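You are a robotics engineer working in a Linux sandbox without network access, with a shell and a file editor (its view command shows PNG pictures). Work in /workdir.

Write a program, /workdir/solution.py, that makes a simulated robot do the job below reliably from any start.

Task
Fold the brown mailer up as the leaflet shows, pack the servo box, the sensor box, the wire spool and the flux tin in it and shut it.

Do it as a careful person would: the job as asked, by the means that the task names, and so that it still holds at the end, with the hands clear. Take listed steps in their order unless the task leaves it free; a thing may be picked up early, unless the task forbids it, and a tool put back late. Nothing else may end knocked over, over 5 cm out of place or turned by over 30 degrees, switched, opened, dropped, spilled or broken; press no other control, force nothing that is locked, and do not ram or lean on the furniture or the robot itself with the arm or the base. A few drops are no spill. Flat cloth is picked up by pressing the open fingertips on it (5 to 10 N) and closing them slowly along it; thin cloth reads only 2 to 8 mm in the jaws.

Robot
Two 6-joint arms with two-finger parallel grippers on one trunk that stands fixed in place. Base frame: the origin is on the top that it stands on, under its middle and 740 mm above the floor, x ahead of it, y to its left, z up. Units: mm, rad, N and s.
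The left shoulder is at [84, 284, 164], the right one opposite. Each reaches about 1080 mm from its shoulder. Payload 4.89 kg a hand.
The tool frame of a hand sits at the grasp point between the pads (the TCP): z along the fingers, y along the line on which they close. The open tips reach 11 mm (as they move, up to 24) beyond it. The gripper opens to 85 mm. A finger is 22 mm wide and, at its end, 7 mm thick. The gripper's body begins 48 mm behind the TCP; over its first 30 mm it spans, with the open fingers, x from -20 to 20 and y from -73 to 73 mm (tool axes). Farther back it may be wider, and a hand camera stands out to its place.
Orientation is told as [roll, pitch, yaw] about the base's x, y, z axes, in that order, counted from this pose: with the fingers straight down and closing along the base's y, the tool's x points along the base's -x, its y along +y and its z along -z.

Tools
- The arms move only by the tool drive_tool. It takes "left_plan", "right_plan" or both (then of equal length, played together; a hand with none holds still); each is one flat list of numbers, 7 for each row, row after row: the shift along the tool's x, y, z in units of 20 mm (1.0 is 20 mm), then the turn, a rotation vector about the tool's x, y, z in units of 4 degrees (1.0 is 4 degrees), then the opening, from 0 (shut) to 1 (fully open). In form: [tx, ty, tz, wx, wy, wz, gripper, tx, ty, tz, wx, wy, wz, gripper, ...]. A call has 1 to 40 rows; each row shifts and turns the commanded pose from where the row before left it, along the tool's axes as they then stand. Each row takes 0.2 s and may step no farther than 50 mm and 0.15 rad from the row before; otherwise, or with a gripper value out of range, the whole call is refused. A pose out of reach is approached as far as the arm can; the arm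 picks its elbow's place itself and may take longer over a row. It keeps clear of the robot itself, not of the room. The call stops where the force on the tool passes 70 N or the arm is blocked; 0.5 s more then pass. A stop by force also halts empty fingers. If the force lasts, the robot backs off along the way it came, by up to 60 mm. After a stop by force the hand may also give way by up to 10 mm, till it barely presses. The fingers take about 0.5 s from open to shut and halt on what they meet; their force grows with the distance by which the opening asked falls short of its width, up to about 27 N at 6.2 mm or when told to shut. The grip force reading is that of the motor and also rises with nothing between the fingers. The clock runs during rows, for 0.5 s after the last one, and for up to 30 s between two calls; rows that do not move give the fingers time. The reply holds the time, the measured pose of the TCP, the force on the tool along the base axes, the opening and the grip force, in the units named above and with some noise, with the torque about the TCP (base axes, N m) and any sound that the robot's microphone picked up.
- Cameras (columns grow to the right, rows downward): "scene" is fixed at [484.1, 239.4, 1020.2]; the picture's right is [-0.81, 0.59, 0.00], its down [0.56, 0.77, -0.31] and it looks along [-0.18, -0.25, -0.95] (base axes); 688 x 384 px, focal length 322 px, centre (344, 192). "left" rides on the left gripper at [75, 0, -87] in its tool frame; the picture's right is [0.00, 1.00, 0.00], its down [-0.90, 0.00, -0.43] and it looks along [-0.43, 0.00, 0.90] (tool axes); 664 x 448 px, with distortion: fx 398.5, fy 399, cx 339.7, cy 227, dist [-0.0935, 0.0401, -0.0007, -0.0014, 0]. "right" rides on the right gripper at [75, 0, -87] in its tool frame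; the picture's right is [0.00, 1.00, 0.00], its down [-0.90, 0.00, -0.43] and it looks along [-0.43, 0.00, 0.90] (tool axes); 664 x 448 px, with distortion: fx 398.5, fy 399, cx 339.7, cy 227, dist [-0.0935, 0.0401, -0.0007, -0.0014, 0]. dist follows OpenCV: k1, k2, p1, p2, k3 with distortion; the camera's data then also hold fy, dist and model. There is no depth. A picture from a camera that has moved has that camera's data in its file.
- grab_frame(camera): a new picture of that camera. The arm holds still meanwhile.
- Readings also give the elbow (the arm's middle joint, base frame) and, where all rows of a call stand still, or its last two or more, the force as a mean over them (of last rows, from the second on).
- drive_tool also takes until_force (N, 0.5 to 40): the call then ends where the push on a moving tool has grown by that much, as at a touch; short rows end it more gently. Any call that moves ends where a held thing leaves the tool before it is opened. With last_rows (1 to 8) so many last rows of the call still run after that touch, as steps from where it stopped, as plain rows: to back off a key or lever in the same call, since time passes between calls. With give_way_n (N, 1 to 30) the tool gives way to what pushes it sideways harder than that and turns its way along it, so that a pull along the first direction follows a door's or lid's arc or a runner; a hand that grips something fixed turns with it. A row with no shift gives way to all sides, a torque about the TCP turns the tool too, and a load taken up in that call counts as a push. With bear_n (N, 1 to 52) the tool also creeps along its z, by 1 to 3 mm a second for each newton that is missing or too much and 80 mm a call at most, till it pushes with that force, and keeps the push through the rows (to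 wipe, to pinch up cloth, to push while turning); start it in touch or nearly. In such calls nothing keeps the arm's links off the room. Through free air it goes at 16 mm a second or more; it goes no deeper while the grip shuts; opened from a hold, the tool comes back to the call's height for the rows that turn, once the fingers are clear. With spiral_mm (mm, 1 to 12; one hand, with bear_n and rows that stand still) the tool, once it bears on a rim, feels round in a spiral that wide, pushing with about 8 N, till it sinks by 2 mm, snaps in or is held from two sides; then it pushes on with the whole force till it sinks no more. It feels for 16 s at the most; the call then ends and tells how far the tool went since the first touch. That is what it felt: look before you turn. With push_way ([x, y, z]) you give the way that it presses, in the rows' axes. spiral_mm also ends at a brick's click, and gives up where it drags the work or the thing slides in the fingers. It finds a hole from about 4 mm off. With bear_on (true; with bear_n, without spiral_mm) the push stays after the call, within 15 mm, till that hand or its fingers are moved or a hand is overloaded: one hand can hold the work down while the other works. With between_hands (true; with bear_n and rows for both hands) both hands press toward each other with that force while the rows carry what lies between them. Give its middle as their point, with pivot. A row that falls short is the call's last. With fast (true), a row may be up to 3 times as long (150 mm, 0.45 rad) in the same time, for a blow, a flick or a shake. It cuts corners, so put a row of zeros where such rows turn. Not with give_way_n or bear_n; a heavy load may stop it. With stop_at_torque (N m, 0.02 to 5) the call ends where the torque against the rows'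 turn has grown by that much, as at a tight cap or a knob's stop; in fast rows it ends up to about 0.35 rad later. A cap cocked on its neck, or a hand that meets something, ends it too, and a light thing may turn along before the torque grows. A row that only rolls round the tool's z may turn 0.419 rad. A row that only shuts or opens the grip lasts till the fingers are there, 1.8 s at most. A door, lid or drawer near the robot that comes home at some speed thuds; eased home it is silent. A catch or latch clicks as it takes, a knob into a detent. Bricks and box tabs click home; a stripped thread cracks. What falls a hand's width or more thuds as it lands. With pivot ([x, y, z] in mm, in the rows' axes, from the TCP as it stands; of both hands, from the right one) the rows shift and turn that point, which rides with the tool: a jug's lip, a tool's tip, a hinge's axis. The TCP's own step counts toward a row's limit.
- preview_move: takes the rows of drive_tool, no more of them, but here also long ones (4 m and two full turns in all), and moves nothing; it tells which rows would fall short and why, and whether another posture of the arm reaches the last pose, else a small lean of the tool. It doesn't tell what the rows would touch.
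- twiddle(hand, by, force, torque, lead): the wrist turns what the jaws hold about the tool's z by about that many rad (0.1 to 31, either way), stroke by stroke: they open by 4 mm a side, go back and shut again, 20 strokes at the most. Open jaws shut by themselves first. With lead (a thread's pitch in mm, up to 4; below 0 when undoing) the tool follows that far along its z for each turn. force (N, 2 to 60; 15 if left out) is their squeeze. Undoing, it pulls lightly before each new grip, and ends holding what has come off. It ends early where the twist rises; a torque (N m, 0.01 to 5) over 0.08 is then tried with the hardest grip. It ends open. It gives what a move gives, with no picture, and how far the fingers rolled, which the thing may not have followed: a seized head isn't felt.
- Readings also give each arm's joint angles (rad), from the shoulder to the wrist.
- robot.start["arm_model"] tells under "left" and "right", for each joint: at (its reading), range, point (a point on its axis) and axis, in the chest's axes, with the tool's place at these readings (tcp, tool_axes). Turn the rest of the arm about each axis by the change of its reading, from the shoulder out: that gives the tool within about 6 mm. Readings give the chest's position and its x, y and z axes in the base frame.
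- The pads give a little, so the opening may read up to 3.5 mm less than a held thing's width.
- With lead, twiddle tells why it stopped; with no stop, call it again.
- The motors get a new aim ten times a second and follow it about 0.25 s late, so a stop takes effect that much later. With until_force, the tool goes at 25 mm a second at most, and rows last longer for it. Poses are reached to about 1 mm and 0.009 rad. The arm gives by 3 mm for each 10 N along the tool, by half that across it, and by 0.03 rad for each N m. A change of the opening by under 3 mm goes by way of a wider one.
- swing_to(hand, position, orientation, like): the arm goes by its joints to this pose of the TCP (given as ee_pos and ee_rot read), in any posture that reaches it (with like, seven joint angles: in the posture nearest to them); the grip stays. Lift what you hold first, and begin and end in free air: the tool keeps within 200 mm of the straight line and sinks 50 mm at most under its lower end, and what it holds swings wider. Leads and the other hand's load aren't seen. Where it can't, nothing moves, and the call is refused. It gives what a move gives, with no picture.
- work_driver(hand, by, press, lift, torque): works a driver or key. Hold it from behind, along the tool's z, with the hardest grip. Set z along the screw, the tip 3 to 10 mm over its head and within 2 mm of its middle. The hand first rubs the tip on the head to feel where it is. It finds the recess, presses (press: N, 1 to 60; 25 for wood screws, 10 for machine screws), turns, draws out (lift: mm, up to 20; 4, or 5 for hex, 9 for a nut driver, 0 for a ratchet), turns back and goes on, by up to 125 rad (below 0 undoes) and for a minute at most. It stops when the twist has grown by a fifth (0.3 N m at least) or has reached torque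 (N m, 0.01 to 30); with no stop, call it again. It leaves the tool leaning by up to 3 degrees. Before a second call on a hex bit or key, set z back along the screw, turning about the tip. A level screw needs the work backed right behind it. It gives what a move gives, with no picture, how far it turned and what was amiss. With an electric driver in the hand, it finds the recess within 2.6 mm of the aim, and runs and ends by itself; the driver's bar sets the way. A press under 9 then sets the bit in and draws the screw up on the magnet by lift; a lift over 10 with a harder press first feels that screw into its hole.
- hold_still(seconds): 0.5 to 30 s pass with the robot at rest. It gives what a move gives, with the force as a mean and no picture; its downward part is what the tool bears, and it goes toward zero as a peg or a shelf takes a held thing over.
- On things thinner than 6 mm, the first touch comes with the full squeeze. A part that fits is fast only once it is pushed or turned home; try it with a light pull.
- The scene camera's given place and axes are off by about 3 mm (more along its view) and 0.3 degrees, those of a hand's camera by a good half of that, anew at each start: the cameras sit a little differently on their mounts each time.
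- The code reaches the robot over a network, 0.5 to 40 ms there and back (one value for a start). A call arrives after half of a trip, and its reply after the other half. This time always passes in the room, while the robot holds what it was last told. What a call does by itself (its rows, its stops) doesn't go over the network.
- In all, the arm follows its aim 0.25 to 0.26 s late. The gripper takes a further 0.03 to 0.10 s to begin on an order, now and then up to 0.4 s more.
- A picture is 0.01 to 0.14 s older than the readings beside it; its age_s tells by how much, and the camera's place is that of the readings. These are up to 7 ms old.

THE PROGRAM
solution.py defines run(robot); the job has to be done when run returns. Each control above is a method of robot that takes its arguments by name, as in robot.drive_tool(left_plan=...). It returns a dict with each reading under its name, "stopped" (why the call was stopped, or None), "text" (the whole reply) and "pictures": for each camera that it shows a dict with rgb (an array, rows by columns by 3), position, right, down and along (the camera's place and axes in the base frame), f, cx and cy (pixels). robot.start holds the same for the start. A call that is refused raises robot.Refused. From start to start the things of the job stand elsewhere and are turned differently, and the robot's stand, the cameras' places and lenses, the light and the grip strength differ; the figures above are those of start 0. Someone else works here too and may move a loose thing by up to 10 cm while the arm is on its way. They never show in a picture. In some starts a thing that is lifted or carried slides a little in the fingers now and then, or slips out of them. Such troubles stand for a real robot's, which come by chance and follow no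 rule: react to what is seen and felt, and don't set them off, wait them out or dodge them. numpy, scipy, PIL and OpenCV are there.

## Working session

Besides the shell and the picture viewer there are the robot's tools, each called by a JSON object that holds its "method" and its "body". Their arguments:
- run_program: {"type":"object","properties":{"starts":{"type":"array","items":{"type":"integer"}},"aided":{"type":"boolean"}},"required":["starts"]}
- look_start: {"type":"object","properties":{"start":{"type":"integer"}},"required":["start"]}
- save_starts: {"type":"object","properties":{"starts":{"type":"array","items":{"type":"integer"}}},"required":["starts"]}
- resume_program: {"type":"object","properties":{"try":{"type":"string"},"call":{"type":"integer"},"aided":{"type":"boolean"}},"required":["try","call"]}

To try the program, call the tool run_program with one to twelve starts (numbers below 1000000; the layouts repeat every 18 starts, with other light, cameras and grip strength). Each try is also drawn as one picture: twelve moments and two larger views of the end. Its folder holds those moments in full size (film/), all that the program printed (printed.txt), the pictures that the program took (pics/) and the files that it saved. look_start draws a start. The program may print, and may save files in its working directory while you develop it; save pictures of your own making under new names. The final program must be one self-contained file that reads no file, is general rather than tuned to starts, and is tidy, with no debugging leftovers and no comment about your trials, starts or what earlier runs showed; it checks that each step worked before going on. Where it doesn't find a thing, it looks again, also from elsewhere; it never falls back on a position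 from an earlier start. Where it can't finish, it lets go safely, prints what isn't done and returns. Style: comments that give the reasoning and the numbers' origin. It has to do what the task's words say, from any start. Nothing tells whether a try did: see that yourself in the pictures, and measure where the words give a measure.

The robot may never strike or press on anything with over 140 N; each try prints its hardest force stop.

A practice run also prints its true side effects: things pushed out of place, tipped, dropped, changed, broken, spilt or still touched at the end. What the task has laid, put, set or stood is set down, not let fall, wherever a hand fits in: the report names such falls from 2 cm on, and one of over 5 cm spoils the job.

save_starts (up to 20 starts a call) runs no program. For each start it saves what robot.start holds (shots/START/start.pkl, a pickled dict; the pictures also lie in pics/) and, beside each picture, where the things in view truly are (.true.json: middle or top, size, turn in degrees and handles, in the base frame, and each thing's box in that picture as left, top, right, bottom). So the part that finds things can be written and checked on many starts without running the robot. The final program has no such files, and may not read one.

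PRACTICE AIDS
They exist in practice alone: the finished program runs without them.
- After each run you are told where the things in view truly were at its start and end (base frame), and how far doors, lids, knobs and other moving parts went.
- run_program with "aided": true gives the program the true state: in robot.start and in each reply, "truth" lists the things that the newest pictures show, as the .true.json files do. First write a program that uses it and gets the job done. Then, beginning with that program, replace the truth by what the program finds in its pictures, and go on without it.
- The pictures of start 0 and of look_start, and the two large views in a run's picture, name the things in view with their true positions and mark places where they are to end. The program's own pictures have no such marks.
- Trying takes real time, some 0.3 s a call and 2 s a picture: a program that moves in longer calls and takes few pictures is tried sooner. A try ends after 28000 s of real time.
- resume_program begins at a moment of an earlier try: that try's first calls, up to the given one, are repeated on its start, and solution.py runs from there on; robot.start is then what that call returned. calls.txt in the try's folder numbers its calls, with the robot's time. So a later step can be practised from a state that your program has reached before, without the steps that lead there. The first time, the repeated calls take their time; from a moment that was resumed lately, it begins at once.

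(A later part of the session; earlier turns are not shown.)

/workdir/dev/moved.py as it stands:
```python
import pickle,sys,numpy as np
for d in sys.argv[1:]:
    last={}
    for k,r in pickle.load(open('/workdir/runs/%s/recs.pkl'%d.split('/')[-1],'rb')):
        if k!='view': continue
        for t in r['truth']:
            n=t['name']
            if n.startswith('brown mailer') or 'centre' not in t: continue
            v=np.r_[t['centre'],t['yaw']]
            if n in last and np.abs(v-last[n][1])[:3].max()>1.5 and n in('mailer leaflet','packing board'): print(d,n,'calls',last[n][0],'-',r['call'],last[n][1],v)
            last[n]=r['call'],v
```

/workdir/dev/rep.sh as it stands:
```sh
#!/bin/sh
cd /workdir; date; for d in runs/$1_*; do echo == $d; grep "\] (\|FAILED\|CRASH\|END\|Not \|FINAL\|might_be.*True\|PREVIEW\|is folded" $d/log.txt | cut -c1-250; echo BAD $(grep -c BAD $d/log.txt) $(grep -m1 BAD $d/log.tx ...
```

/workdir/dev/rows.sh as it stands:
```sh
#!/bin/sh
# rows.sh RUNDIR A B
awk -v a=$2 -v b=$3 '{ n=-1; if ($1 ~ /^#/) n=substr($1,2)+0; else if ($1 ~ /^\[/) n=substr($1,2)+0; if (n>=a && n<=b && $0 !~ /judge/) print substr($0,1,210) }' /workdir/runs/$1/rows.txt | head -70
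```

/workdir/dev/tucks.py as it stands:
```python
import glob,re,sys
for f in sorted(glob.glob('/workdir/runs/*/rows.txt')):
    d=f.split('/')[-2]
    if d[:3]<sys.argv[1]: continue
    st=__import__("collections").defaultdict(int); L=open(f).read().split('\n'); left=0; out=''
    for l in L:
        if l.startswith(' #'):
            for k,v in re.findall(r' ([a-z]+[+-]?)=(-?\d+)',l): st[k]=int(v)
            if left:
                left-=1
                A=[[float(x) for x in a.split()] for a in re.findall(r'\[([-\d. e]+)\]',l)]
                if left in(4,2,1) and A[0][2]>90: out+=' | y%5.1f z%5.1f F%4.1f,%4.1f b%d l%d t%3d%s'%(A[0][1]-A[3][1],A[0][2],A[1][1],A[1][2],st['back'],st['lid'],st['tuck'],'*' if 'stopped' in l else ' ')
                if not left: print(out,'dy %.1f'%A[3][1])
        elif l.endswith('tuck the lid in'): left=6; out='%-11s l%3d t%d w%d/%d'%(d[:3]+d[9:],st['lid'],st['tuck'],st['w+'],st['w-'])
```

{"method": "run_program", "body": {"starts": [57,61,63,66,71,103], "aided": true}}

```text
start 57: the program ran to its end; ended at 1242 s after 614 calls; force stops 0; side effects: none; picture: runs/054_start57/film.png
truly, at the start (base frame, mm): brown mailer middle [302.0, -85.0, 2.0], turned 120.0 degrees; servo box middle [269.0, 204.0, 17.0], turned 36.0 degrees; brown mailer inside top [298.0, -87.0, 3.0], turned 120.0 degrees; sensor box middle [284.0, 349.0, 17.0], turned 26.0 degrees; wire spool middle [345.0, 252.0, 17.0], turned 32.0 degrees; flux tin middle [208.0, 301.0, 17.0], turned 52.0 degrees; brown mailer front wall middle [375.0, -42.0, 2.0], turned to 0.0 degrees (shut 90.0, open 0.0); brown mailer left front ear middle [432.0, -142.0, 2.0], turned to -0.0 degrees (shut 90.0, open 0.0); brown mailer right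 front ear middle [317.0, 57.0, 2.0], turned to -0.0 degrees (shut 90.0, open 0.0); packing board middle [275.0, 279.0, 4.0], turned 32.0 degrees; brown mailer left outer wall middle [363.0, -191.0, 2.0], turned to -0.0 degrees (shut 90.0, open 0.0); brown mailer right outer wall middle [240.0, 21.0, 2.0], turned to -0.0 degrees (shut 90.0, open 0.0); brown mailer left wall top middle [379.0, -219.0, 2.0], turned to 0.0 degrees (shut 90.0, open 0.0); brown mailer right wall top middle [224.0, 49.0, 2.0], turned to 0.0 degrees (shut 90.0, open 0.0); brown mailer left inner wall middle [395.0, -246.0, 2.0], turned to 0.0 degrees (shut 90.0, open 0.0); brown mailer right inner wall middle [208.0, 77.0, 2.0], turned to 0.0 degrees (shut 90.0, open 0.0)
truly, at the end (base frame, mm): brown mailer middle [263.0, -68.0, 2.0], turned 164.0 degrees; brown mailer left wall top middle [350.0, -92.0, 59.0], turned to 92.2 degrees (shut 90.0, open 0.0); brown mailer lid middle [262.0, -69.0, 57.0], turned to 91.7 degrees (shut 90.0, open 0.0); brown mailer right wall top middle [176.0, -43.0, 59.0], turned to 92.5 degrees (shut 90.0, open 0.0); brown mailer left lid wing middle [340.0, -91.0, 36.0], turned to 94.2 degrees (shut 90.0, open 0.0); brown mailer left outer wall middle [353.0, -93.0, 31.0], turned to 89.5 degrees (shut 90.0, open 0.0); brown mailer left inner wall middle [346.0, -91.0, 31.0], turned to 87.0 degrees (shut 90.0, open 0.0); brown mailer left front ear middle [358.0, -62.0, 29.0], turned to 89.5 degrees (shut 90.0, open 0.0); brown mailer back wall middle [247.0, -122.0, 31.0], turned to 90.7 degrees (shut 90.0, open 0.0); brown mailer front wall middle [278.0, -13.0, 30.0], turned to 89.7 degrees (shut 90.0, open 0.0); brown mailer tuck flap middle [277.0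, -16.0, 29.0], turned to 87.8 degrees (shut 90.0, open 0.0); brown mailer right lid wing middle [185.0, -47.0, 36.0], turned to 94.7 degrees (shut 90.0, open 0.0); brown mailer right inner wall middle [180.0, -44.0, 31.0], turned to 86.8 degrees (shut 90.0, open 0.0); brown mailer right outer wall middle [173.0, -42.0, 31.0], turned to 89.5 degrees (shut 90.0, open 0.0); brown mailer right front ear middle [185.0, -13.0, 29.0], turned to 89.5 degrees (shut 90.0, open 0.0); packing board middle [275.0, 279.0, 4.0], turned 32.0 degrees
truly, parts that move: brown mailer front wall turns from 90 (shut) to 0 (open) degrees: 0 at the start, 0 to 146.8 on the way, 89.7 at the end; brown mailer left front ear turns from 90 (shut) to 0 (open) degrees: -0 at the start, -27.9 to 151 on the way, 89.5 at the end; brown mailer right front ear turns from 90 (shut) to 0 (open) degrees: -0 at the start, -27.9 to 148.7 on the way, 89.5 at the end; brown mailer left outer wall turns from 90 (shut) to 0 (open) degrees: -0 at the start, -0 to 90.4 on the way, 89.5 at the end; brown mailer right outer wall turns from 90 (shut) to 0 (open) degrees: -0 at the start, -0 to 90.5 on the way, 89.5 at the end; brown mailer left wall top turns from 90 (shut) to 0 (open) degrees: 0 at the start, 0 to 99.2 on the way, 92.2 at the end; brown mailer right wall top turns from 90 (shut) to 0 (open) degrees: 0 at the start, 0 to 99.2 on the way, 92.5 at the end; brown mailer left inner wall turns from 90 (shut) to 0 (open) degrees: 0 at the start, 0 to 109.7 on the way, 87 at the end

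start 61: the program ran to its end; ended at 1160 s after 567 calls; force stops 0; side effects: none; picture: runs/054_start61/film.png
truly, at the start (base frame, mm): brown mailer middle [212.0, -92.0, 2.0], turned 62.0 degrees; servo box middle [186.0, 205.0, 17.0], turned 103.0 degrees; brown mailer inside top [209.0, -90.0, 3.0], turned 62.0 degrees; wire spool middle [172.0, 294.0, 17.0], turned 99.0 degrees; flux tin middle [73.0, 187.0, 17.0], turned 119.0 degrees; brown mailer right front ear middle [340.0, -29.0, 2.0], turned to -0.0 degrees (shut 90.0, open 0.0); brown mailer right inner wall middle [298.0, 74.0, 2.0], turned to 0.0 degrees (shut 90.0, open 0.0); brown mailer right wall top middle [284.0, 46.0, 2.0], turned to 0.0 degrees (shut 90.0, open 0.0); brown mailer right outer wall middle [269.0, 17.0, 2.0], turned to -0.0 degrees (shut 90.0, open 0.0); packing board middle [120.0, 240.0, 4.0], turned 99.0 degrees; brown mailer front wall middle [288.0, -131.0, 2.0], turned to 0.0 degrees (shut 90.0, open 0.0); brown mailer right back ear middle [191.0, 49.0, 2.0], turned to 0.0 degrees (shut 90.0, open 0.0); brown mailer back wall middle [136.0, -52.0, 2.0], turned to -0.0 degrees (shut 90.0, open 0.0); brown mailer left front ear middle [234.0, -232.0, 2.0], turned to -0.0 degrees (shut 90.0, open 0.0); brown mailer right lid wing middle [109.0, 79.0, 2.0], turned to 0.0 degrees (shut 90.0, open 0.0)
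truly, at the end (base frame, mm): brown mailer middle [245.0, -72.0, 2.0], turned -176.0 degrees; brown mailer left wall top middle [335.0, -65.0, 60.0], turned to 85.1 degrees (shut 90.0, open 0.0); brown mailer lid middle [245.0, -76.0, 57.0], turned to 94.8 degrees (shut 90.0, open 0.0); brown mailer left lid wing middle [325.0, -70.0, 36.0], turned to 94.8 degrees (shut 90.0, open 0.0); brown mailer left inner wall middle [331.0, -66.0, 32.0], turned to 94.2 degrees (shut 90.0, open 0.0); brown mailer left outer wall middle [338.0, -65.0, 31.0], turned to 89.5 degrees (shut 90.0, open 0.0); brown mailer left back ear middle [338.0, -98.0, 30.0], turned to 89.5 degrees (shut 90.0, open 0.0); brown mailer back wall middle [250.0, -130.0, 31.0], turned to 87.5 degrees (shut 90.0, open 0.0); brown mailer tuck flap middle [241.0, -20.0, 29.0], turned to 84.3 degrees (shut 90.0, open 0.0); brown mailer front wall middle [241.0, -16.0, 30.0], turned to 90.0 degrees (shut 90.0, open 0.0); brown mailer right wall top middle [155.0, -79.0, 59.0], turned to 91.7 degrees (shut 90.0, open 0.0); brown mailer right lid wing middle [165.0, -82.0, 36.0], turned to 94.2 degrees (shut 90.0, open 0.0); brown mailer right inner wall middle [159.0, -79.0, 31.0], turned to 87.6 degrees (shut 90.0, open 0.0); brown mailer right back ear middle [158.0, -112.0, 30.0], turned to 89.5 degrees (shut 90.0, open 0.0); brown mailer right outer wall middle [152.0, -79.0, 31.0], turned to 89.5 degrees (shut 90.0, open 0.0); mailer leaflet middle [-231.0, -79.0, 133.0], turned 78.0 degrees
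truly, parts that move: brown mailer right front ear turns from 90 (shut) to 0 (open) degrees: -0 at the start, -27.5 to 148 on the way, 89.5 at the end; brown mailer right inner wall turns from 90 (shut) to 0 (open) degrees: 0 at the start, 0 to 109.9 on the way, 87.6 at the end; brown mailer right wall top turns from 90 (shut) to 0 (open) degrees: 0 at the start, 0 to 99 on the way, 91.7 at the end; brown mailer right outer wall turns from 90 (shut) to 0 (open) degrees: -0 at the start, -0 to 90.4 on the way, 89.5 at the end; brown mailer front wall turns from 90 (shut) to 0 (open) degrees: 0 at the start, 0 to 146.2 on the way, 90 at the end; brown mailer right back ear turns from 90 (shut) to 0 (open) degrees: 0 at the start, -5.6 to 154.2 on the way, 89.5 at the end; brown mailer back wall turns from 90 (shut) to 0 (open) degrees: -0 at the start, -0.1 to 137.5 on the way, 87.5 at the end; brown mailer left front ear turns from 90 (shut) to 0 (open) degrees: -0 at the start, -27.5 to 146 on the way, 89.5 at the end

start 63: the program ran to its end; ended at 1086 s after 524 calls; force stops 0; side effects: none; picture: runs/054_start63/film.png
truly, at the start (base frame, mm): brown mailer middle [252.0, -144.0, 2.0], turned 57.0 degrees; servo box middle [146.0, 192.0, 17.0], turned 101.0 degrees; brown mailer inside top [249.0, -142.0, 3.0], turned 57.0 degrees; wire spool middle [135.0, 281.0, 17.0], turned 97.0 degrees; flux tin middle [32.0, 177.0, 17.0], turned 117.0 degrees; brown mailer right front ear middle [385.0, -93.0, 2.0], turned to -0.0 degrees (shut 90.0, open 0.0); brown mailer right inner wall middle [353.0, 13.0, 2.0], turned to 0.0 degrees (shut 90.0, open 0.0); brown mailer right wall top middle [336.0, -14.0, 2.0], turned to 0.0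 degrees (shut 90.0, open 0.0); brown mailer right outer wall middle [319.0, -41.0, 2.0], turned to -0.0 degrees (shut 90.0, open 0.0); packing board middle [81.0, 229.0, 4.0], turned 97.0 degrees; brown mailer front wall middle [324.0, -190.0, 2.0], turned to 0.0 degrees (shut 90.0, open 0.0); brown mailer right back ear middle [244.0, -2.0, 2.0], turned to 0.0 degrees (shut 90.0, open 0.0); brown mailer right lid wing middle [165.0, 35.0, 2.0], turned to 0.0 degrees (shut 90.0, open 0.0)
truly, at the end (base frame, mm): brown mailer middle [279.0, 90.0, 2.0], turned 17.0 degrees; servo box middle [284.0, 73.0, 12.0], turned -163.0 degrees; brown mailer inside top [278.0, 94.0, 3.0], turned 17.0 degrees; sensor box middle [21.0, 267.0, 17.0], turned 91.0 degrees; wire spool middle [135.0, 281.0, 17.0], turned 97.0 degrees; flux tin middle [32.0, 177.0, 17.0], turned 117.0 degrees; brown mailer tuck flap middle [248.0, 193.0, 184.0], turned to 23.0 degrees (shut 90.0, open 0.0); brown mailer right lid wing middle [354.0, 199.0, 110.0], turned to 0.1 degrees (shut 90.0, open 0.0); brown mailer lid middle [255.0, 169.0, 109.0], turned to -23.7 degrees (shut 90.0, open 0.0); brown mailer left lid wing middle [156.0, 139.0, 110.0], turned to 0.3 degrees (shut 90.0, open 0.0); brown mailer right wall top middle [366.0, 116.0, 59.0], turned to 92.8 degrees (shut 90.0, open 0.0); brown mailer back wall middle [262.0, 145.0, 31.0], turned to 87.9 degrees (shut 90.0, open 0.0); brown mailer right inner wall middle [362.0, 115.0, 31.0], turned to 86.5 degrees (shut 90.0, open 0.0); brown mailer right outer wall middle [369.0, 117.0, 31.0], turned to 89.5 degrees (shut 90.0, open 0.0); brown mailer left wall top middle [193.0, 64.0, 59.0], turned to 91.1 degrees (shut 90.0, open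 0.0)
truly, parts that move: brown mailer right front ear turns from 90 (shut) to 0 (open) degrees: -0 at the start, -35.3 to 150.1 on the way, 89.5 at the end; brown mailer right inner wall turns from 90 (shut) to 0 (open) degrees: 0 at the start, 0 to 108.9 on the way, 86.5 at the end; brown mailer right wall top turns from 90 (shut) to 0 (open) degrees: 0 at the start, 0 to 99.2 on the way, 92.8 at the end; brown mailer right outer wall turns from 90 (shut) to 0 (open) degrees: -0 at the start, -0 to 90.3 on the way, 89.5 at the end; brown mailer front wall turns from 90 (shut) to 0 (open) degrees: 0 at the start, 0 to 148.6 on the way, 90.3 at the end; brown mailer right back ear turns from 90 (shut) to 0 (open) degrees: 0 at the start, -11.8 to 153.2 on the way, 89.5 at the end; brown mailer right lid wing turns from 90 (shut) to 0 (open) degrees: 0 at the start, 0 to 0.2 on the way, 0.1 at the end; brown mailer lid turns from 90 (shut) to 0 (open) degrees: -0 at the start, -48.9 to 13 on the way, -23.7 at the end

start 66: the program ran to its end; ended at 1283 s after 646 calls; force stops 0; side effects: none; picture: runs/054_start66/film.png
truly, at the start (base frame, mm): brown mailer middle [200.0, -107.0, 2.0], turned 127.0 degrees; brown mailer inside top [197.0, -110.0, 3.0], turned 127.0 degrees; sensor box middle [302.0, 209.0, 17.0], turned -106.0 degrees; wire spool middle [188.0, 228.0, 17.0], turned -100.0 degrees; flux tin middle [317.0, 298.0, 17.0], turned -80.0 degrees; brown mailer left front ear middle [337.0, -148.0, 2.0], turned to -0.0 degrees (shut 90.0, open 0.0); brown mailer front wall middle [268.0, -56.0, 2.0], turned to 0.0 degrees (shut 90.0, open 0.0); brown mailer right front ear middle [199.0, 35.0, 2.0], turned to -0.0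 degrees (shut 90.0, open 0.0); brown mailer left outer wall middle [274.0, -205.0, 2.0], turned to -0.0 degrees (shut 90.0, open 0.0); brown mailer left wall top middle [293.0, -231.0, 2.0], turned to 0.0 degrees (shut 90.0, open 0.0); packing board middle [255.0, 263.0, 4.0], turned -100.0 degrees; brown mailer left inner wall middle [313.0, -256.0, 2.0], turned to 0.0 degrees (shut 90.0, open 0.0); brown mailer right outer wall middle [127.0, -9.0, 2.0], turned to -0.0 degrees (shut 90.0, open 0.0); brown mailer right wall top middle [107.0, 17.0, 2.0], turned to 0.0 degrees (shut 90.0, open 0.0); brown mailer left back ear middle [202.0, -250.0, 2.0], turned to 0.0 degrees (shut 90.0, open 0.0)
truly, at the end (base frame, mm): brown mailer lid middle [250.0, 3.0, 57.0], turned to 94.1 degrees (shut 90.0, open 0.0); brown mailer right wall top middle [201.0, 79.0, 59.0], turned to 93.4 degrees (shut 90.0, open 0.0); brown mailer left wall top middle [303.0, -69.0, 60.0], turned to 90.3 degrees (shut 90.0, open 0.0); brown mailer back wall middle [205.0, -27.0, 31.0], turned to 88.3 degrees (shut 90.0, open 0.0); brown mailer right lid wing middle [204.0, 69.0, 36.0], turned to 94.3 degrees (shut 90.0, open 0.0); brown mailer left lid wing middle [295.0, -63.0, 36.0], turned to 94.1 degrees (shut 90.0, open 0.0); brown mailer right back ear middle [174.0, 61.0, 30.0], turned to 89.5 degrees (shut 90.0, open 0.0); brown mailer right inner wall middle [203.0, 76.0, 31.0], turned to 85.9 degrees (shut 90.0, open 0.0); brown mailer left back ear middle [277.0, -88.0, 30.0], turned to 89.5 degrees (shut 90.0, open 0.0); brown mailer right outer wall middle [199.0, 82.0, 31.0], turned to 89.5 degrees (shut 90.0, open 0.0); brown mailer left inner wall middle [301.0, -66.0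, 31.0], turned to 89.0 degrees (shut 90.0, open 0.0); brown mailer tuck flap middle [295.0, 35.0, 29.0], turned to 85.1 degrees (shut 90.0, open 0.0); brown mailer left outer wall middle [305.0, -72.0, 31.0], turned to 89.5 degrees (shut 90.0, open 0.0); brown mailer front wall middle [299.0, 37.0, 30.0], turned to 90.3 degrees (shut 90.0, open 0.0); packing board middle [255.0, 263.0, 4.0], turned -100.0 degrees; mailer leaflet middle [-174.0, -126.0, 133.0], turned 92.0 degrees
truly, parts that move: brown mailer left front ear turns from 90 (shut) to 0 (open) degrees: -0 at the start, -27.9 to 147.4 on the way, 89.5 at the end; brown mailer front wall turns from 90 (shut) to 0 (open) degrees: 0 at the start, 0 to 146.5 on the way, 90.3 at the end; brown mailer right front ear turns from 90 (shut) to 0 (open) degrees: -0 at the start, -27.9 to 150 on the way, 89.5 at the end; brown mailer left outer wall turns from 90 (shut) to 0 (open) degrees: -0 at the start, -0 to 90.4 on the way, 89.5 at the end; brown mailer left wall top turns from 90 (shut) to 0 (open) degrees: 0 at the start, 0 to 99 on the way, 90.3 at the end; brown mailer left inner wall turns from 90 (shut) to 0 (open) degrees: 0 at the start, 0 to 109.7 on the way, 89 at the end; brown mailer right outer wall turns from 90 (shut) to 0 (open) degrees: -0 at the start, -0 to 90.3 on the way, 89.5 at the end; brown mailer right wall top turns from 90 (shut) to 0 (open) degrees: 0 at the start, 0 to 99.2 on the way, 93.4 at the end

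start 71: the program ran to its end; ended at 284 s after 116 calls; force stops 0; side effects: none; picture: runs/054_start71/film.png
truly, at the start (base frame, mm): brown mailer middle [253.0, -73.0, 2.0], turned 103.0 degrees; servo box middle [146.0, 293.0, 17.0], turned -83.0 degrees; brown mailer inside top [249.0, -74.0, 3.0], turned 103.0 degrees; sensor box middle [266.0, 209.0, 17.0], turned -93.0 degrees; wire spool middle [151.0, 203.0, 17.0], turned -87.0 degrees; flux tin middle [261.0, 299.0, 17.0], turned -67.0 degrees; brown mailer right front ear middle [310.0, 58.0, 2.0], turned to -0.0 degrees (shut 90.0, open 0.0); brown mailer front wall middle [336.0, -54.0, 2.0], turned to 0.0 degrees (shut 90.0, open 0.0); packing board middle [208.0, 251.0, 4.0], turned -87.0 degrees; brown mailer right outer wall middle [226.0, 47.0, 2.0], turned to -0.0 degrees (shut 90.0, open 0.0); brown mailer right wall top middle [219.0, 78.0, 2.0], turned to 0.0 degrees (shut 90.0, open 0.0); brown mailer right inner wall middle [212.0, 109.0, 2.0], turned to 0.0 degrees (shut 90.0, open 0.0); brown mailer left front ear middle [361.0, -166.0, 2.0], turned to -0.0 degrees (shut 90.0, open 0.0); brown mailer right back ear middle [146.0, 20.0, 2.0], turned to 0.0 degrees (shut 90.0, open 0.0); brown mailer back wall middle [170.0, -92.0, 2.0], turned to -0.0 degrees (shut 90.0, open 0.0); brown mailer left outer wall middle [280.0, -192.0, 2.0], turned to -0.0 degrees (shut 90.0, open 0.0)
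truly, at the end (base frame, mm): brown mailer middle [256.0, -72.0, 2.0], turned 103.0 degrees; servo box middle [146.0, 293.0, 17.0], turned -83.0 degrees; brown mailer inside top [252.0, -73.0, 3.0], turned 103.0 degrees; sensor box middle [266.0, 209.0, 17.0], turned -93.0 degrees; wire spool middle [151.0, 203.0, 17.0], turned -87.0 degrees; flux tin middle [261.0, 299.0, 17.0], turned -67.0 degrees; brown mailer back wall middle [172.0, -91.0, 2.0], turned to 0.0 degrees (shut 90.0, open 0.0); brown mailer front wall middle [339.0, -53.0, 2.0], turned to 0.1 degrees (shut 90.0, open 0.0); brown mailer left outer wall middle [283.0, -191.0, 2.0], turned to 0.0 degrees (shut 90.0, open 0.0); brown mailer right outer wall middle [229.0, 48.0, 2.0], turned to 0.0 degrees (shut 90.0, open 0.0); brown mailer left back ear middle [200.0, -203.0, 2.0], turned to 0.0 degrees (shut 90.0, open 0.0); brown mailer right back ear middle [148.0, 21.0, 2.0], turned to 0.0 degrees (shut 90.0, open 0.0); brown mailer left front ear middle [364.0, -165.0, 2.0], turned to 0.0 degrees (shut 90.0, open 0.0); brown mailer right front ear middle [312.0, 59.0, 2.0], turned to 0.0 degrees (shut 90.0, open 0.0); brown mailer left wall top middle [291.0, -223.0, 2.0], turned to -0.0 degrees (shut 90.0, open 0.0); brown mailer right wall top middle [221.0, 79.0, 2.0], turned to -0.0 degrees (shut 90.0, open 0.0)
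truly, parts that move: brown mailer right front ear turns from 90 (shut) to 0 (open) degrees: -0 at the start, -0 to -0 on the way, 0 at the end; brown mailer front wall turns from 90 (shut) to 0 (open) degrees: 0 at the start, 0 to 0.1 on the way, 0.1 at the end; brown mailer right outer wall turns from 90 (shut) to 0 (open) degrees: -0 at the start, -0 to 0.1 on the way, 0 at the end; brown mailer right wall top turns from 90 (shut) to 0 (open) degrees: 0 at the start, 0 to 0 on the way, -0 at the end; brown mailer right inner wall turns from 90 (shut) to 0 (open) degrees: 0 at the start, 0 to 0 on the way, -0 at the end; brown mailer left front ear turns from 90 (shut) to 0 (open) degrees: -0 at the start, -0 to -0 on the way, 0 at the end; brown mailer right back ear turns from 90 (shut) to 0 (open) degrees: 0 at the start, 0 to 0 on the way, 0 at the end; brown mailer back wall turns from 90 (shut) to 0 (open) degrees: -0 at the start, -0 to -0 on the way, 0 at the end

start 103: the simulator could not run this start; take another
```

```bash
cd /workdir; dev/rep.sh 054; python3 dev/tucks.py 054
```

```text
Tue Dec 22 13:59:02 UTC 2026
== runs/054_start57
[72 t141] (the mailer does not look as it did)
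[112 t206] (the mailer does not look as it did)
[178 t358] (the right arm cannot make way)
[378 t772] (the servo box is not in the fingers)
[415 t836]   brought out [282.9 349.3  25.8] [277.5 213.1  77.7] ('left', (90, -15, 50), 70)
[464 t925]   brought out [207.5 301.9   0. ] [308.1 231.5  11.2] ('left', (300, 30, 39), 59)
[614 t1242] FINAL front=89 back=90 lid=91 tuck=87 fe+=89 be+=89 w+=94 o+=89 t+=92 i+=86 fe-=89 be-=89 w-=94 o-=89 t-=92 i-=87
[614 t1242] The mailer is folded, packed and shut.
[614 t1242] END cpu 44 real 840 3476 2
BAD 0
== runs/054_start61
[111 t216] (the mailer does not look as it did)
[376 t777]   brought out [ 59.5 274.9  93.3] [167.6 192.9  79.8] ('left', (0, -45, np.float64(34.0)), np.float64(54.0))
[567 t1160] FINAL front=90 back=87 lid=94 tuck=84 fe+=89 be+=89 w+=94 o+=89 t+=91 i+=87 fe-=89 be-=89 w-=94 o-=89 t-=85 i-=94
[567 t1160] The mailer is folded, packed and shut.
[567 t1160] END cpu 41 real 793 3484 2
BAD 1 [146 t283] glance m0.94 s0.00 moved [ 4. -2.4 -0.1] err [-0.4 4. 0.4] BAD
== runs/054_start63
[377 t802] (the left arm cannot make way)
[384 t817] (the left arm cannot make way)
[405 t863] (the left arm cannot make way)
[414 t880] (the left arm cannot make way)
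[424 t899] (the left arm cannot make way)
[445 t935] (the left arm cannot make way)
[455 t958] (the left arm cannot make way)
[462 t973] (the left arm cannot make way)
[484 t1012] (the left arm cannot make way)
[491 t1026] (the left arm cannot make way)
[501 t1048] (the left arm cannot make way)
[521 t1077] (the left arm cannot make way)
[524 t1086] Not finished: the sensor box does not get to its place.
[524 t1086] Not packed: sensor box, wire spool, flux tin
[524 t1086] END cpu 52 real 671 3499 2
BAD 0
== runs/054_start66
[46 t89] (the mailer does not look as it did)
[76 t147] (the right arm cannot make way)
[81 t156] (the right arm cannot make way)
[383 t800] (there is no free spot for the servo box)
[389 t806] (there is no free spot for the servo box)
[424 t870]   brought out [203.1 317.1  84.3] [342.7 -32.   52.8] ('left', (0, -45, np.float64(36.0)), np.float64(56.0))
[471 t946]   brought out [188.4 227.8   0. ] [311.6 206.8  45.9] ('left', (100, -30, 38), 58)
[646 t1283] FINAL front=90 back=88 lid=94 tuck=85 fe+=89 be+=89 w+=94 o+=89 t+=93 i+=85 fe-=89 be-=89 w-=94 o-=89 t-=90 i-=89
[646 t1283] The mailer is folded, packed and shut.
[646 t1283] END cpu 50 real 838 3503 2
BAD 0
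== runs/054_start71
[22 t66] (the left arm has no free way)
[35 t87] (the left arm has no free way)
[49 t119] (the left arm has no free way)
[55 t130] (the left arm has no free way)
[66 t159] (the left arm has no free way)
[78 t178] (the left arm has no free way)
[85 t202] (the left arm has no free way)
[95 t220] (the left arm has no free way)
[101 t241] (the left arm has no free way)
[103 t251] (the left arm has no free way)
[113 t279] Not finished: the left arm has no free way.
[113 t279] Not packed: servo box, sensor box, wire spool, flux tin
[116 t284] END cpu 99 real 225 3480 2
BAD 0
05457       l-24 t59 w95/94 | y-18.8 z114.9 F-1.2, 2.7 b86 l57 t113  | y-31.1 z 90.7 F-1.4, 2.2 b86 l73 t113  | y-40.0 z 95.7 F-2.1, 0.1 b86 l69 t103* dy 2.3
05461       l-19 t58 w94/95 | y-19.4 z114.6 F-1.8, 3.2 b87 l57 t110  | y-30.8 z 92.9 F-3.5, 1.3 b87 l72 t110  | y-53.5 z102.4 F 1.3, 1.3 b87 l70 t 99  dy 0.9
05466       l-19 t59 w94/94 | y-18.1 z114.5 F-1.3, 2.9 b86 l56 t112  | y-31.0 z 92.3 F-2.4, 3.2 b86 l71 t110  | y-41.4 z 96.4 F-0.5, 2.4 b86 l71 t100* dy 1.4
```

```bash
cd /workdir && head -c 5000 runs/054_start71/log.txt; echo ------; dev/rows.sh 054_start71 1 40 | cut -c1-260 | head -80
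```

```text
[0 t0]     room True table [-60. -80.] 0 leaflet [-235.9 -155.7] 106 [] board [205. 250.] 92 [(array([208., 251.]), -87.0)] blank [250. -75. 105.]
[8 t17]     room True table [-60. -80.] -0 leaflet [-239.6 -161.8] 104 [] board [205. 250.] 92 [(array([208., 251.]), -87.0)] blank [250. -75. 105.]
[11 t45]       judge [11] right match 0.98 stray 0.00 sig [1.1 1.7 0.4] [] 0.0s
[13 t52]       judge [13] right match 0.99 stray 0.00 sig [0.8 1.1 0.3] [] 0.0s
[15 t56]       judge [15] right match 0.98 stray 0.00 sig [0.9 1.4 0.3] [] 0.0s
[15 t56]     mounts [0. 0. 0. 0. 0. 0.] [-0.1  0.2  2.6  0.4 -0.5  0. ]
[15 t56]     calibrated err [ 0.2  1.4 -0.1]  
[15 t56]     things 0 scene
[15 t56]     things 0 right
[15 t56]     things 0 left
[15 t56]     things 3 right
[15 t56]     things 5 right
[15 t56]     things 7 right
[15 t56]     things 8 scene
[17 t59]     glance m1.00 s0.00 moved [ 0.  -0.2 -0. ] err [-0.1  1.4 -0.1]  
[22 t66] (the left arm has no free way)
[27 t74]       judge [27] right match 1.00 stray 0.00 sig [0.7 1.2 0.2] [] 0.0s
[27 t74]     look err [ 0.4  1.4 -0. ]  
[29 t79]     glance m1.00 s0.00 moved [ 0.5  0.  -0.1] err [ 0.3  0.9 -0.1]  
[35 t87] (the left arm has no free way)
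[41 t108]       judge [41] right match 0.99 stray 0.00 sig [0.8 1.2 0.3] [] 0.0s
[41 t108]     look err [ 0.1  1.6 -0. ]  
[43 t111]     glance m0.98 s0.01 moved [-0.4  1.1  0.2] err [1.3 1.8 0.2]  
[49 t119] (the left arm has no free way)
[54 t127]       judge [54] right match 1.00 stray 0.00 sig [0.8 1.1 0.2] [] 0.0s
[54 t127]     look err [0.6 1.6 0.1]  
[54 t127]   slide left drag [252.3 -72.8 103.1] [ 154.3 -128.8  103.1] 9
[55 t130] (the left arm has no free way)
[58 t149]       judge [58] right match 0.99 stray 0.00 sig [0.8 1.2 0.3] [] 0.0s
[58 t149]     look err [-0.3  1.8 -0. ]  
[60 t152]     glance m1.00 s0.00 moved [0.4 0.  0. ] err [-0.4  1.4 -0. ]  
[66 t159] (the left arm has no free way)
[71 t169]       judge [71] right match 1.00 stray 0.00 sig [0.7 1.2 0.2] [] 0.0s
[71 t169]     look err [0.1 1.5 0. ]  
[73 t172]     glance m1.00 s0.00 moved [ 0.  -0.2  0. ] err [-0.1  1.5  0. ]  
[78 t178] (the left arm has no free way)
[84 t199]       judge [84] right match 0.99 stray 0.00 sig [0.8 1.2 0.3] [] 0.0s
[84 t199]     look err [-0.2  1.4 -0. ]  
[84 t199]   slide left drag [253.7 -73.5 103. ] [ 239.7 -157.5  103. ] 7
[85 t202] (the left arm has no free way)
[87 t208]       judge [87] right match 1.00 stray 0.00 sig [0.8 1.1 0.2] [] 0.0s
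[87 t208]     look err [0.6 1.5 0. ]  
[89 t212]     glance m1.00 s0.00 moved [ 0.6  0.1 -0.1] err [ 0.6  1.  -0.1]  
[95 t220] (the left arm has no free way)
[101 t241]       judge [101] right match 0.99 stray 0.00 sig [0.8 1.2 0.3] [] 0.0s
[101 t241]     look err [-0.9  2.  -0. ]  
[101 t241] (the left arm has no free way)
[103 t251]       judge [103] right match 0.99 stray 0.00 sig [0.8 1.2 0.3] [] 0.0s
[103 t251]     look err [-1.1  2.2 -0. ]  
[103 t251] (the left arm has no free way)
[106 t269]       judge [106] right match 0.99 stray 0.00 sig [0.8 1.2 0.3] [] 0.0s
[106 t269]     look err [-1.1  2.3  0. ]  
[108 t272]     glance m1.00 s0.00 moved [-0.1  0.5  0. ] err [-0.6  2.3  0. ]  
[113 t279] Not finished: the left arm has no free way.
[113 t279] Not packed: servo box, sensor box, wire spool, flux tin
[113 t279] The mailer is not known to be shut.
[116 t284] END cpu 99 real 225 3480 2
------
 #1 r t2 [  72.5 -161.9  338.8] F [0.2 0.9 0.1] w85.2  H [ 0.3 -0.9  1. ] [ 1.2 -3.4] -2   
 #2 r t7 [  36.6 -116.8  341.7] F [ 0.  -0.1  0. ] w85.2  H [0.3 0.  0. ] [ 1.2 -3.4] -2   
 #4 r t9 [-30.3 191.  468. ] F [-0.6  0.5  0.4] w85.2  H [ 0.1 -0.7  0.3] [ 1.2 -3.4] -2   
 #6 r t17 [-63.1  37.6 448.4] F [-0.1 -0.3  0.3] w85.2  H [-0.3  0.5  0.3] [ 1.2 -3.4] -2   
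[8 t17]     room True table [-60. -80.] -0 leaflet [-239.6 -161.8] 104 [] board [205. 250.] 92 [(array([208., 251.]), -87.0)] blank [250. -75. 105.]
 #9 r t21 [ -4.1 288.9 571.1] F [ 0.5 -0.6  0.1] w85.2  H [ 0.1 -0.5 -0.2] [ 1.2 -3.4] -2   
 #10 r t45 [-109.   -59.1  214. ] F [ 0.  -0.4 -0.3] w85.2  H [ 0.6 -0.7  0.5] [ 1.2 -3.4] -2   
 #12 r t52 [-56.6  35.6 257.1] F [-0.1  0.3 -0.3] w85.2  H [ 0.5 -0.2  1.2] [2.  1.1] 0   
 #14 r t56 [-108.2   28.7  239.7] F [-0.2  0.3  0.1] w85.2  H [ 1.   0.2 -0.4] [-0.3 -0.9] 0   
[15 t56]     mounts [0. 0. 0. 0. 0. 0.] [-0.1  0.2  2.6  0.4 -0.5  0. ]
[15 t56]     calibrated err [ 0.2  1.4 -0.1]  
[15 t56]     things 0 scene
[15 t56]     things 0 right
[15 t56]     things 0 left
[15 t56]     things 3 right
[15 t56]     things 5 right
[15 t56]     things 7 right
[15 t56]     things 8 scene
 #16 r t59 [-26.6  27.7 120.8] F [ 0.5 -0.3 -0.2] w54.0  H [-0.3  0.7  0.4] [-0.2 -1.4] 0   
[17 t59]     glance m1.00 s0.00 moved [ 0.  -0.2 -0. ] err [-0.1  1.4 -0.1]  
 #19 r t61 [-28.5  27.1  30.4] F [ 0.3 -0.8 -0.6] w54.0  H [-0.1  0.  -0.6] [ 0.1 -1.4] 0   
 #20 r t62 [-27.9  27.2  23.1] F [-1.2  1.1  5.1] w54.3  H [ 0.4  0.8 -0.4] [ 0.1 -1.4] 0   
 #21 r t64 [-27.   27.5  21.9] F [-3.7  4.2 26.8] w56.8  H [-0.1 -0.3 -0.1] [ 0.1 -1.4] 0   
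 #22 r t66 [-26.8  27.5  21.7] F [-5.2  6.1 35.6] w57.1  H [-1.1  0.1 -1.2] [ 0.1 -1.4] 0   
[22 t66] (the left arm has no free way)
 #23 r t69 [-26.4  28.6  24.1] F [ 0.3  0.3 -0.1] w53.6  H [-0.4  0.2 -0.1] [ 0.1 -1.4] 0  stopped in row 6 (right hand): the held thing left the tool; the commanded pose is now the measured one 
 #24 r t70 [-28.   28.   30.3] F [-0.6 -1.   0.3] w53.6  H [-0.8  0.2 -0.4] [ 0.1 -1.4] 0   
 #25 r t71 [-28.   28.4 120.4] F [-1.1 -0.  -0.5] w53.6  H [-0.3  0.6 -0.1] [ 0.1 -1.4] 0   
 #26 r t74 [-39.9   8.6 280.1] F [0.3 0.2 0.1] w53.6  H [-0.6 -0.2 -0.2] [ 0.1 -1.4] 0   
[27 t74]     look err [ 0.4  1.4 -0. ]  
 #28 r t79 [ -1.9   0.3 120.1] F [ 0.1 -0.2 -0.1] w53.6  H [0.6 0.7 0.4] [-0.4 -1.4] 0   
[29 t79]     glance m1.00 s0.00 moved [ 0.5  0.  -0.1] err [ 0.3  0.9 -0.1]  
 #31 r t81 [21.9  2.4 33.1] F [ 0.2  0.2 -0.6] w53.6  H [ 0.2 -0.5  0.5] [-0.3 -0.9] 0   
 #32 r t82 [22.8  1.8 25.3] F [ 0.5 -0.2  0.9] w53.6  H [-0.3  0.8 -0.4] [-0.3 -0.9] 0   
 #33 r t84 [22.4  0.8 25.2] F [0.7 2.3 6.3] w54.7  H [-0.1  0.3  0.1] [-0.3 -0.9] 0   
 #34 r t86 [22.5 -0.1 23.9] F [-1.7  5.5 31.1] w56.1  H [ 0.7 -0.7  0.1] [-0.3 -0.9] 0   
 #35 r t87 [22.6 -0.1 23.8] F [-5.3  3.3 32.8] w56.1  H [ 0.4  0.  -0.4] [-0.3 -0.9] 0   
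[35 t87] (the left arm has no free way)
 #36 r t91 [22.4  0.4 28.6] F [ 0.1 -0.1  0.3] w54.0  H [ 0.4  0.6 -0.4] [-0.6 -1.9] 0  stopped in row 6 (right hand): the held thing left the tool; the commanded pose is now the measured one 
 #37 r t91 [22.  -1.  33.2] F [ 0.5 -0.1  0. ] w54.0  H [ 0.4  0.7 -0.1] [-0.6 -1.9] 0   
 #38 r t92 [ -0.6  -2.  119.5] F [-0.1  0.7  0.3] w54.0  H [1.3 0.1 0. ] [-0.6 -1.9] 0   
 #39 r t100 [-483.9   64.5  432. ] F [ 0.  -0.4 -0.6] w54.0  H [-0.4  1.  -0.5] [-0.6 -1.9] 0   
 #40 r t108 [-118.    30.6  258.3] F [ 0.5  0.2 -0.3] w54.0  H [ 0.   0.6 -0.2] [-0.6 -1.9] 0   
```

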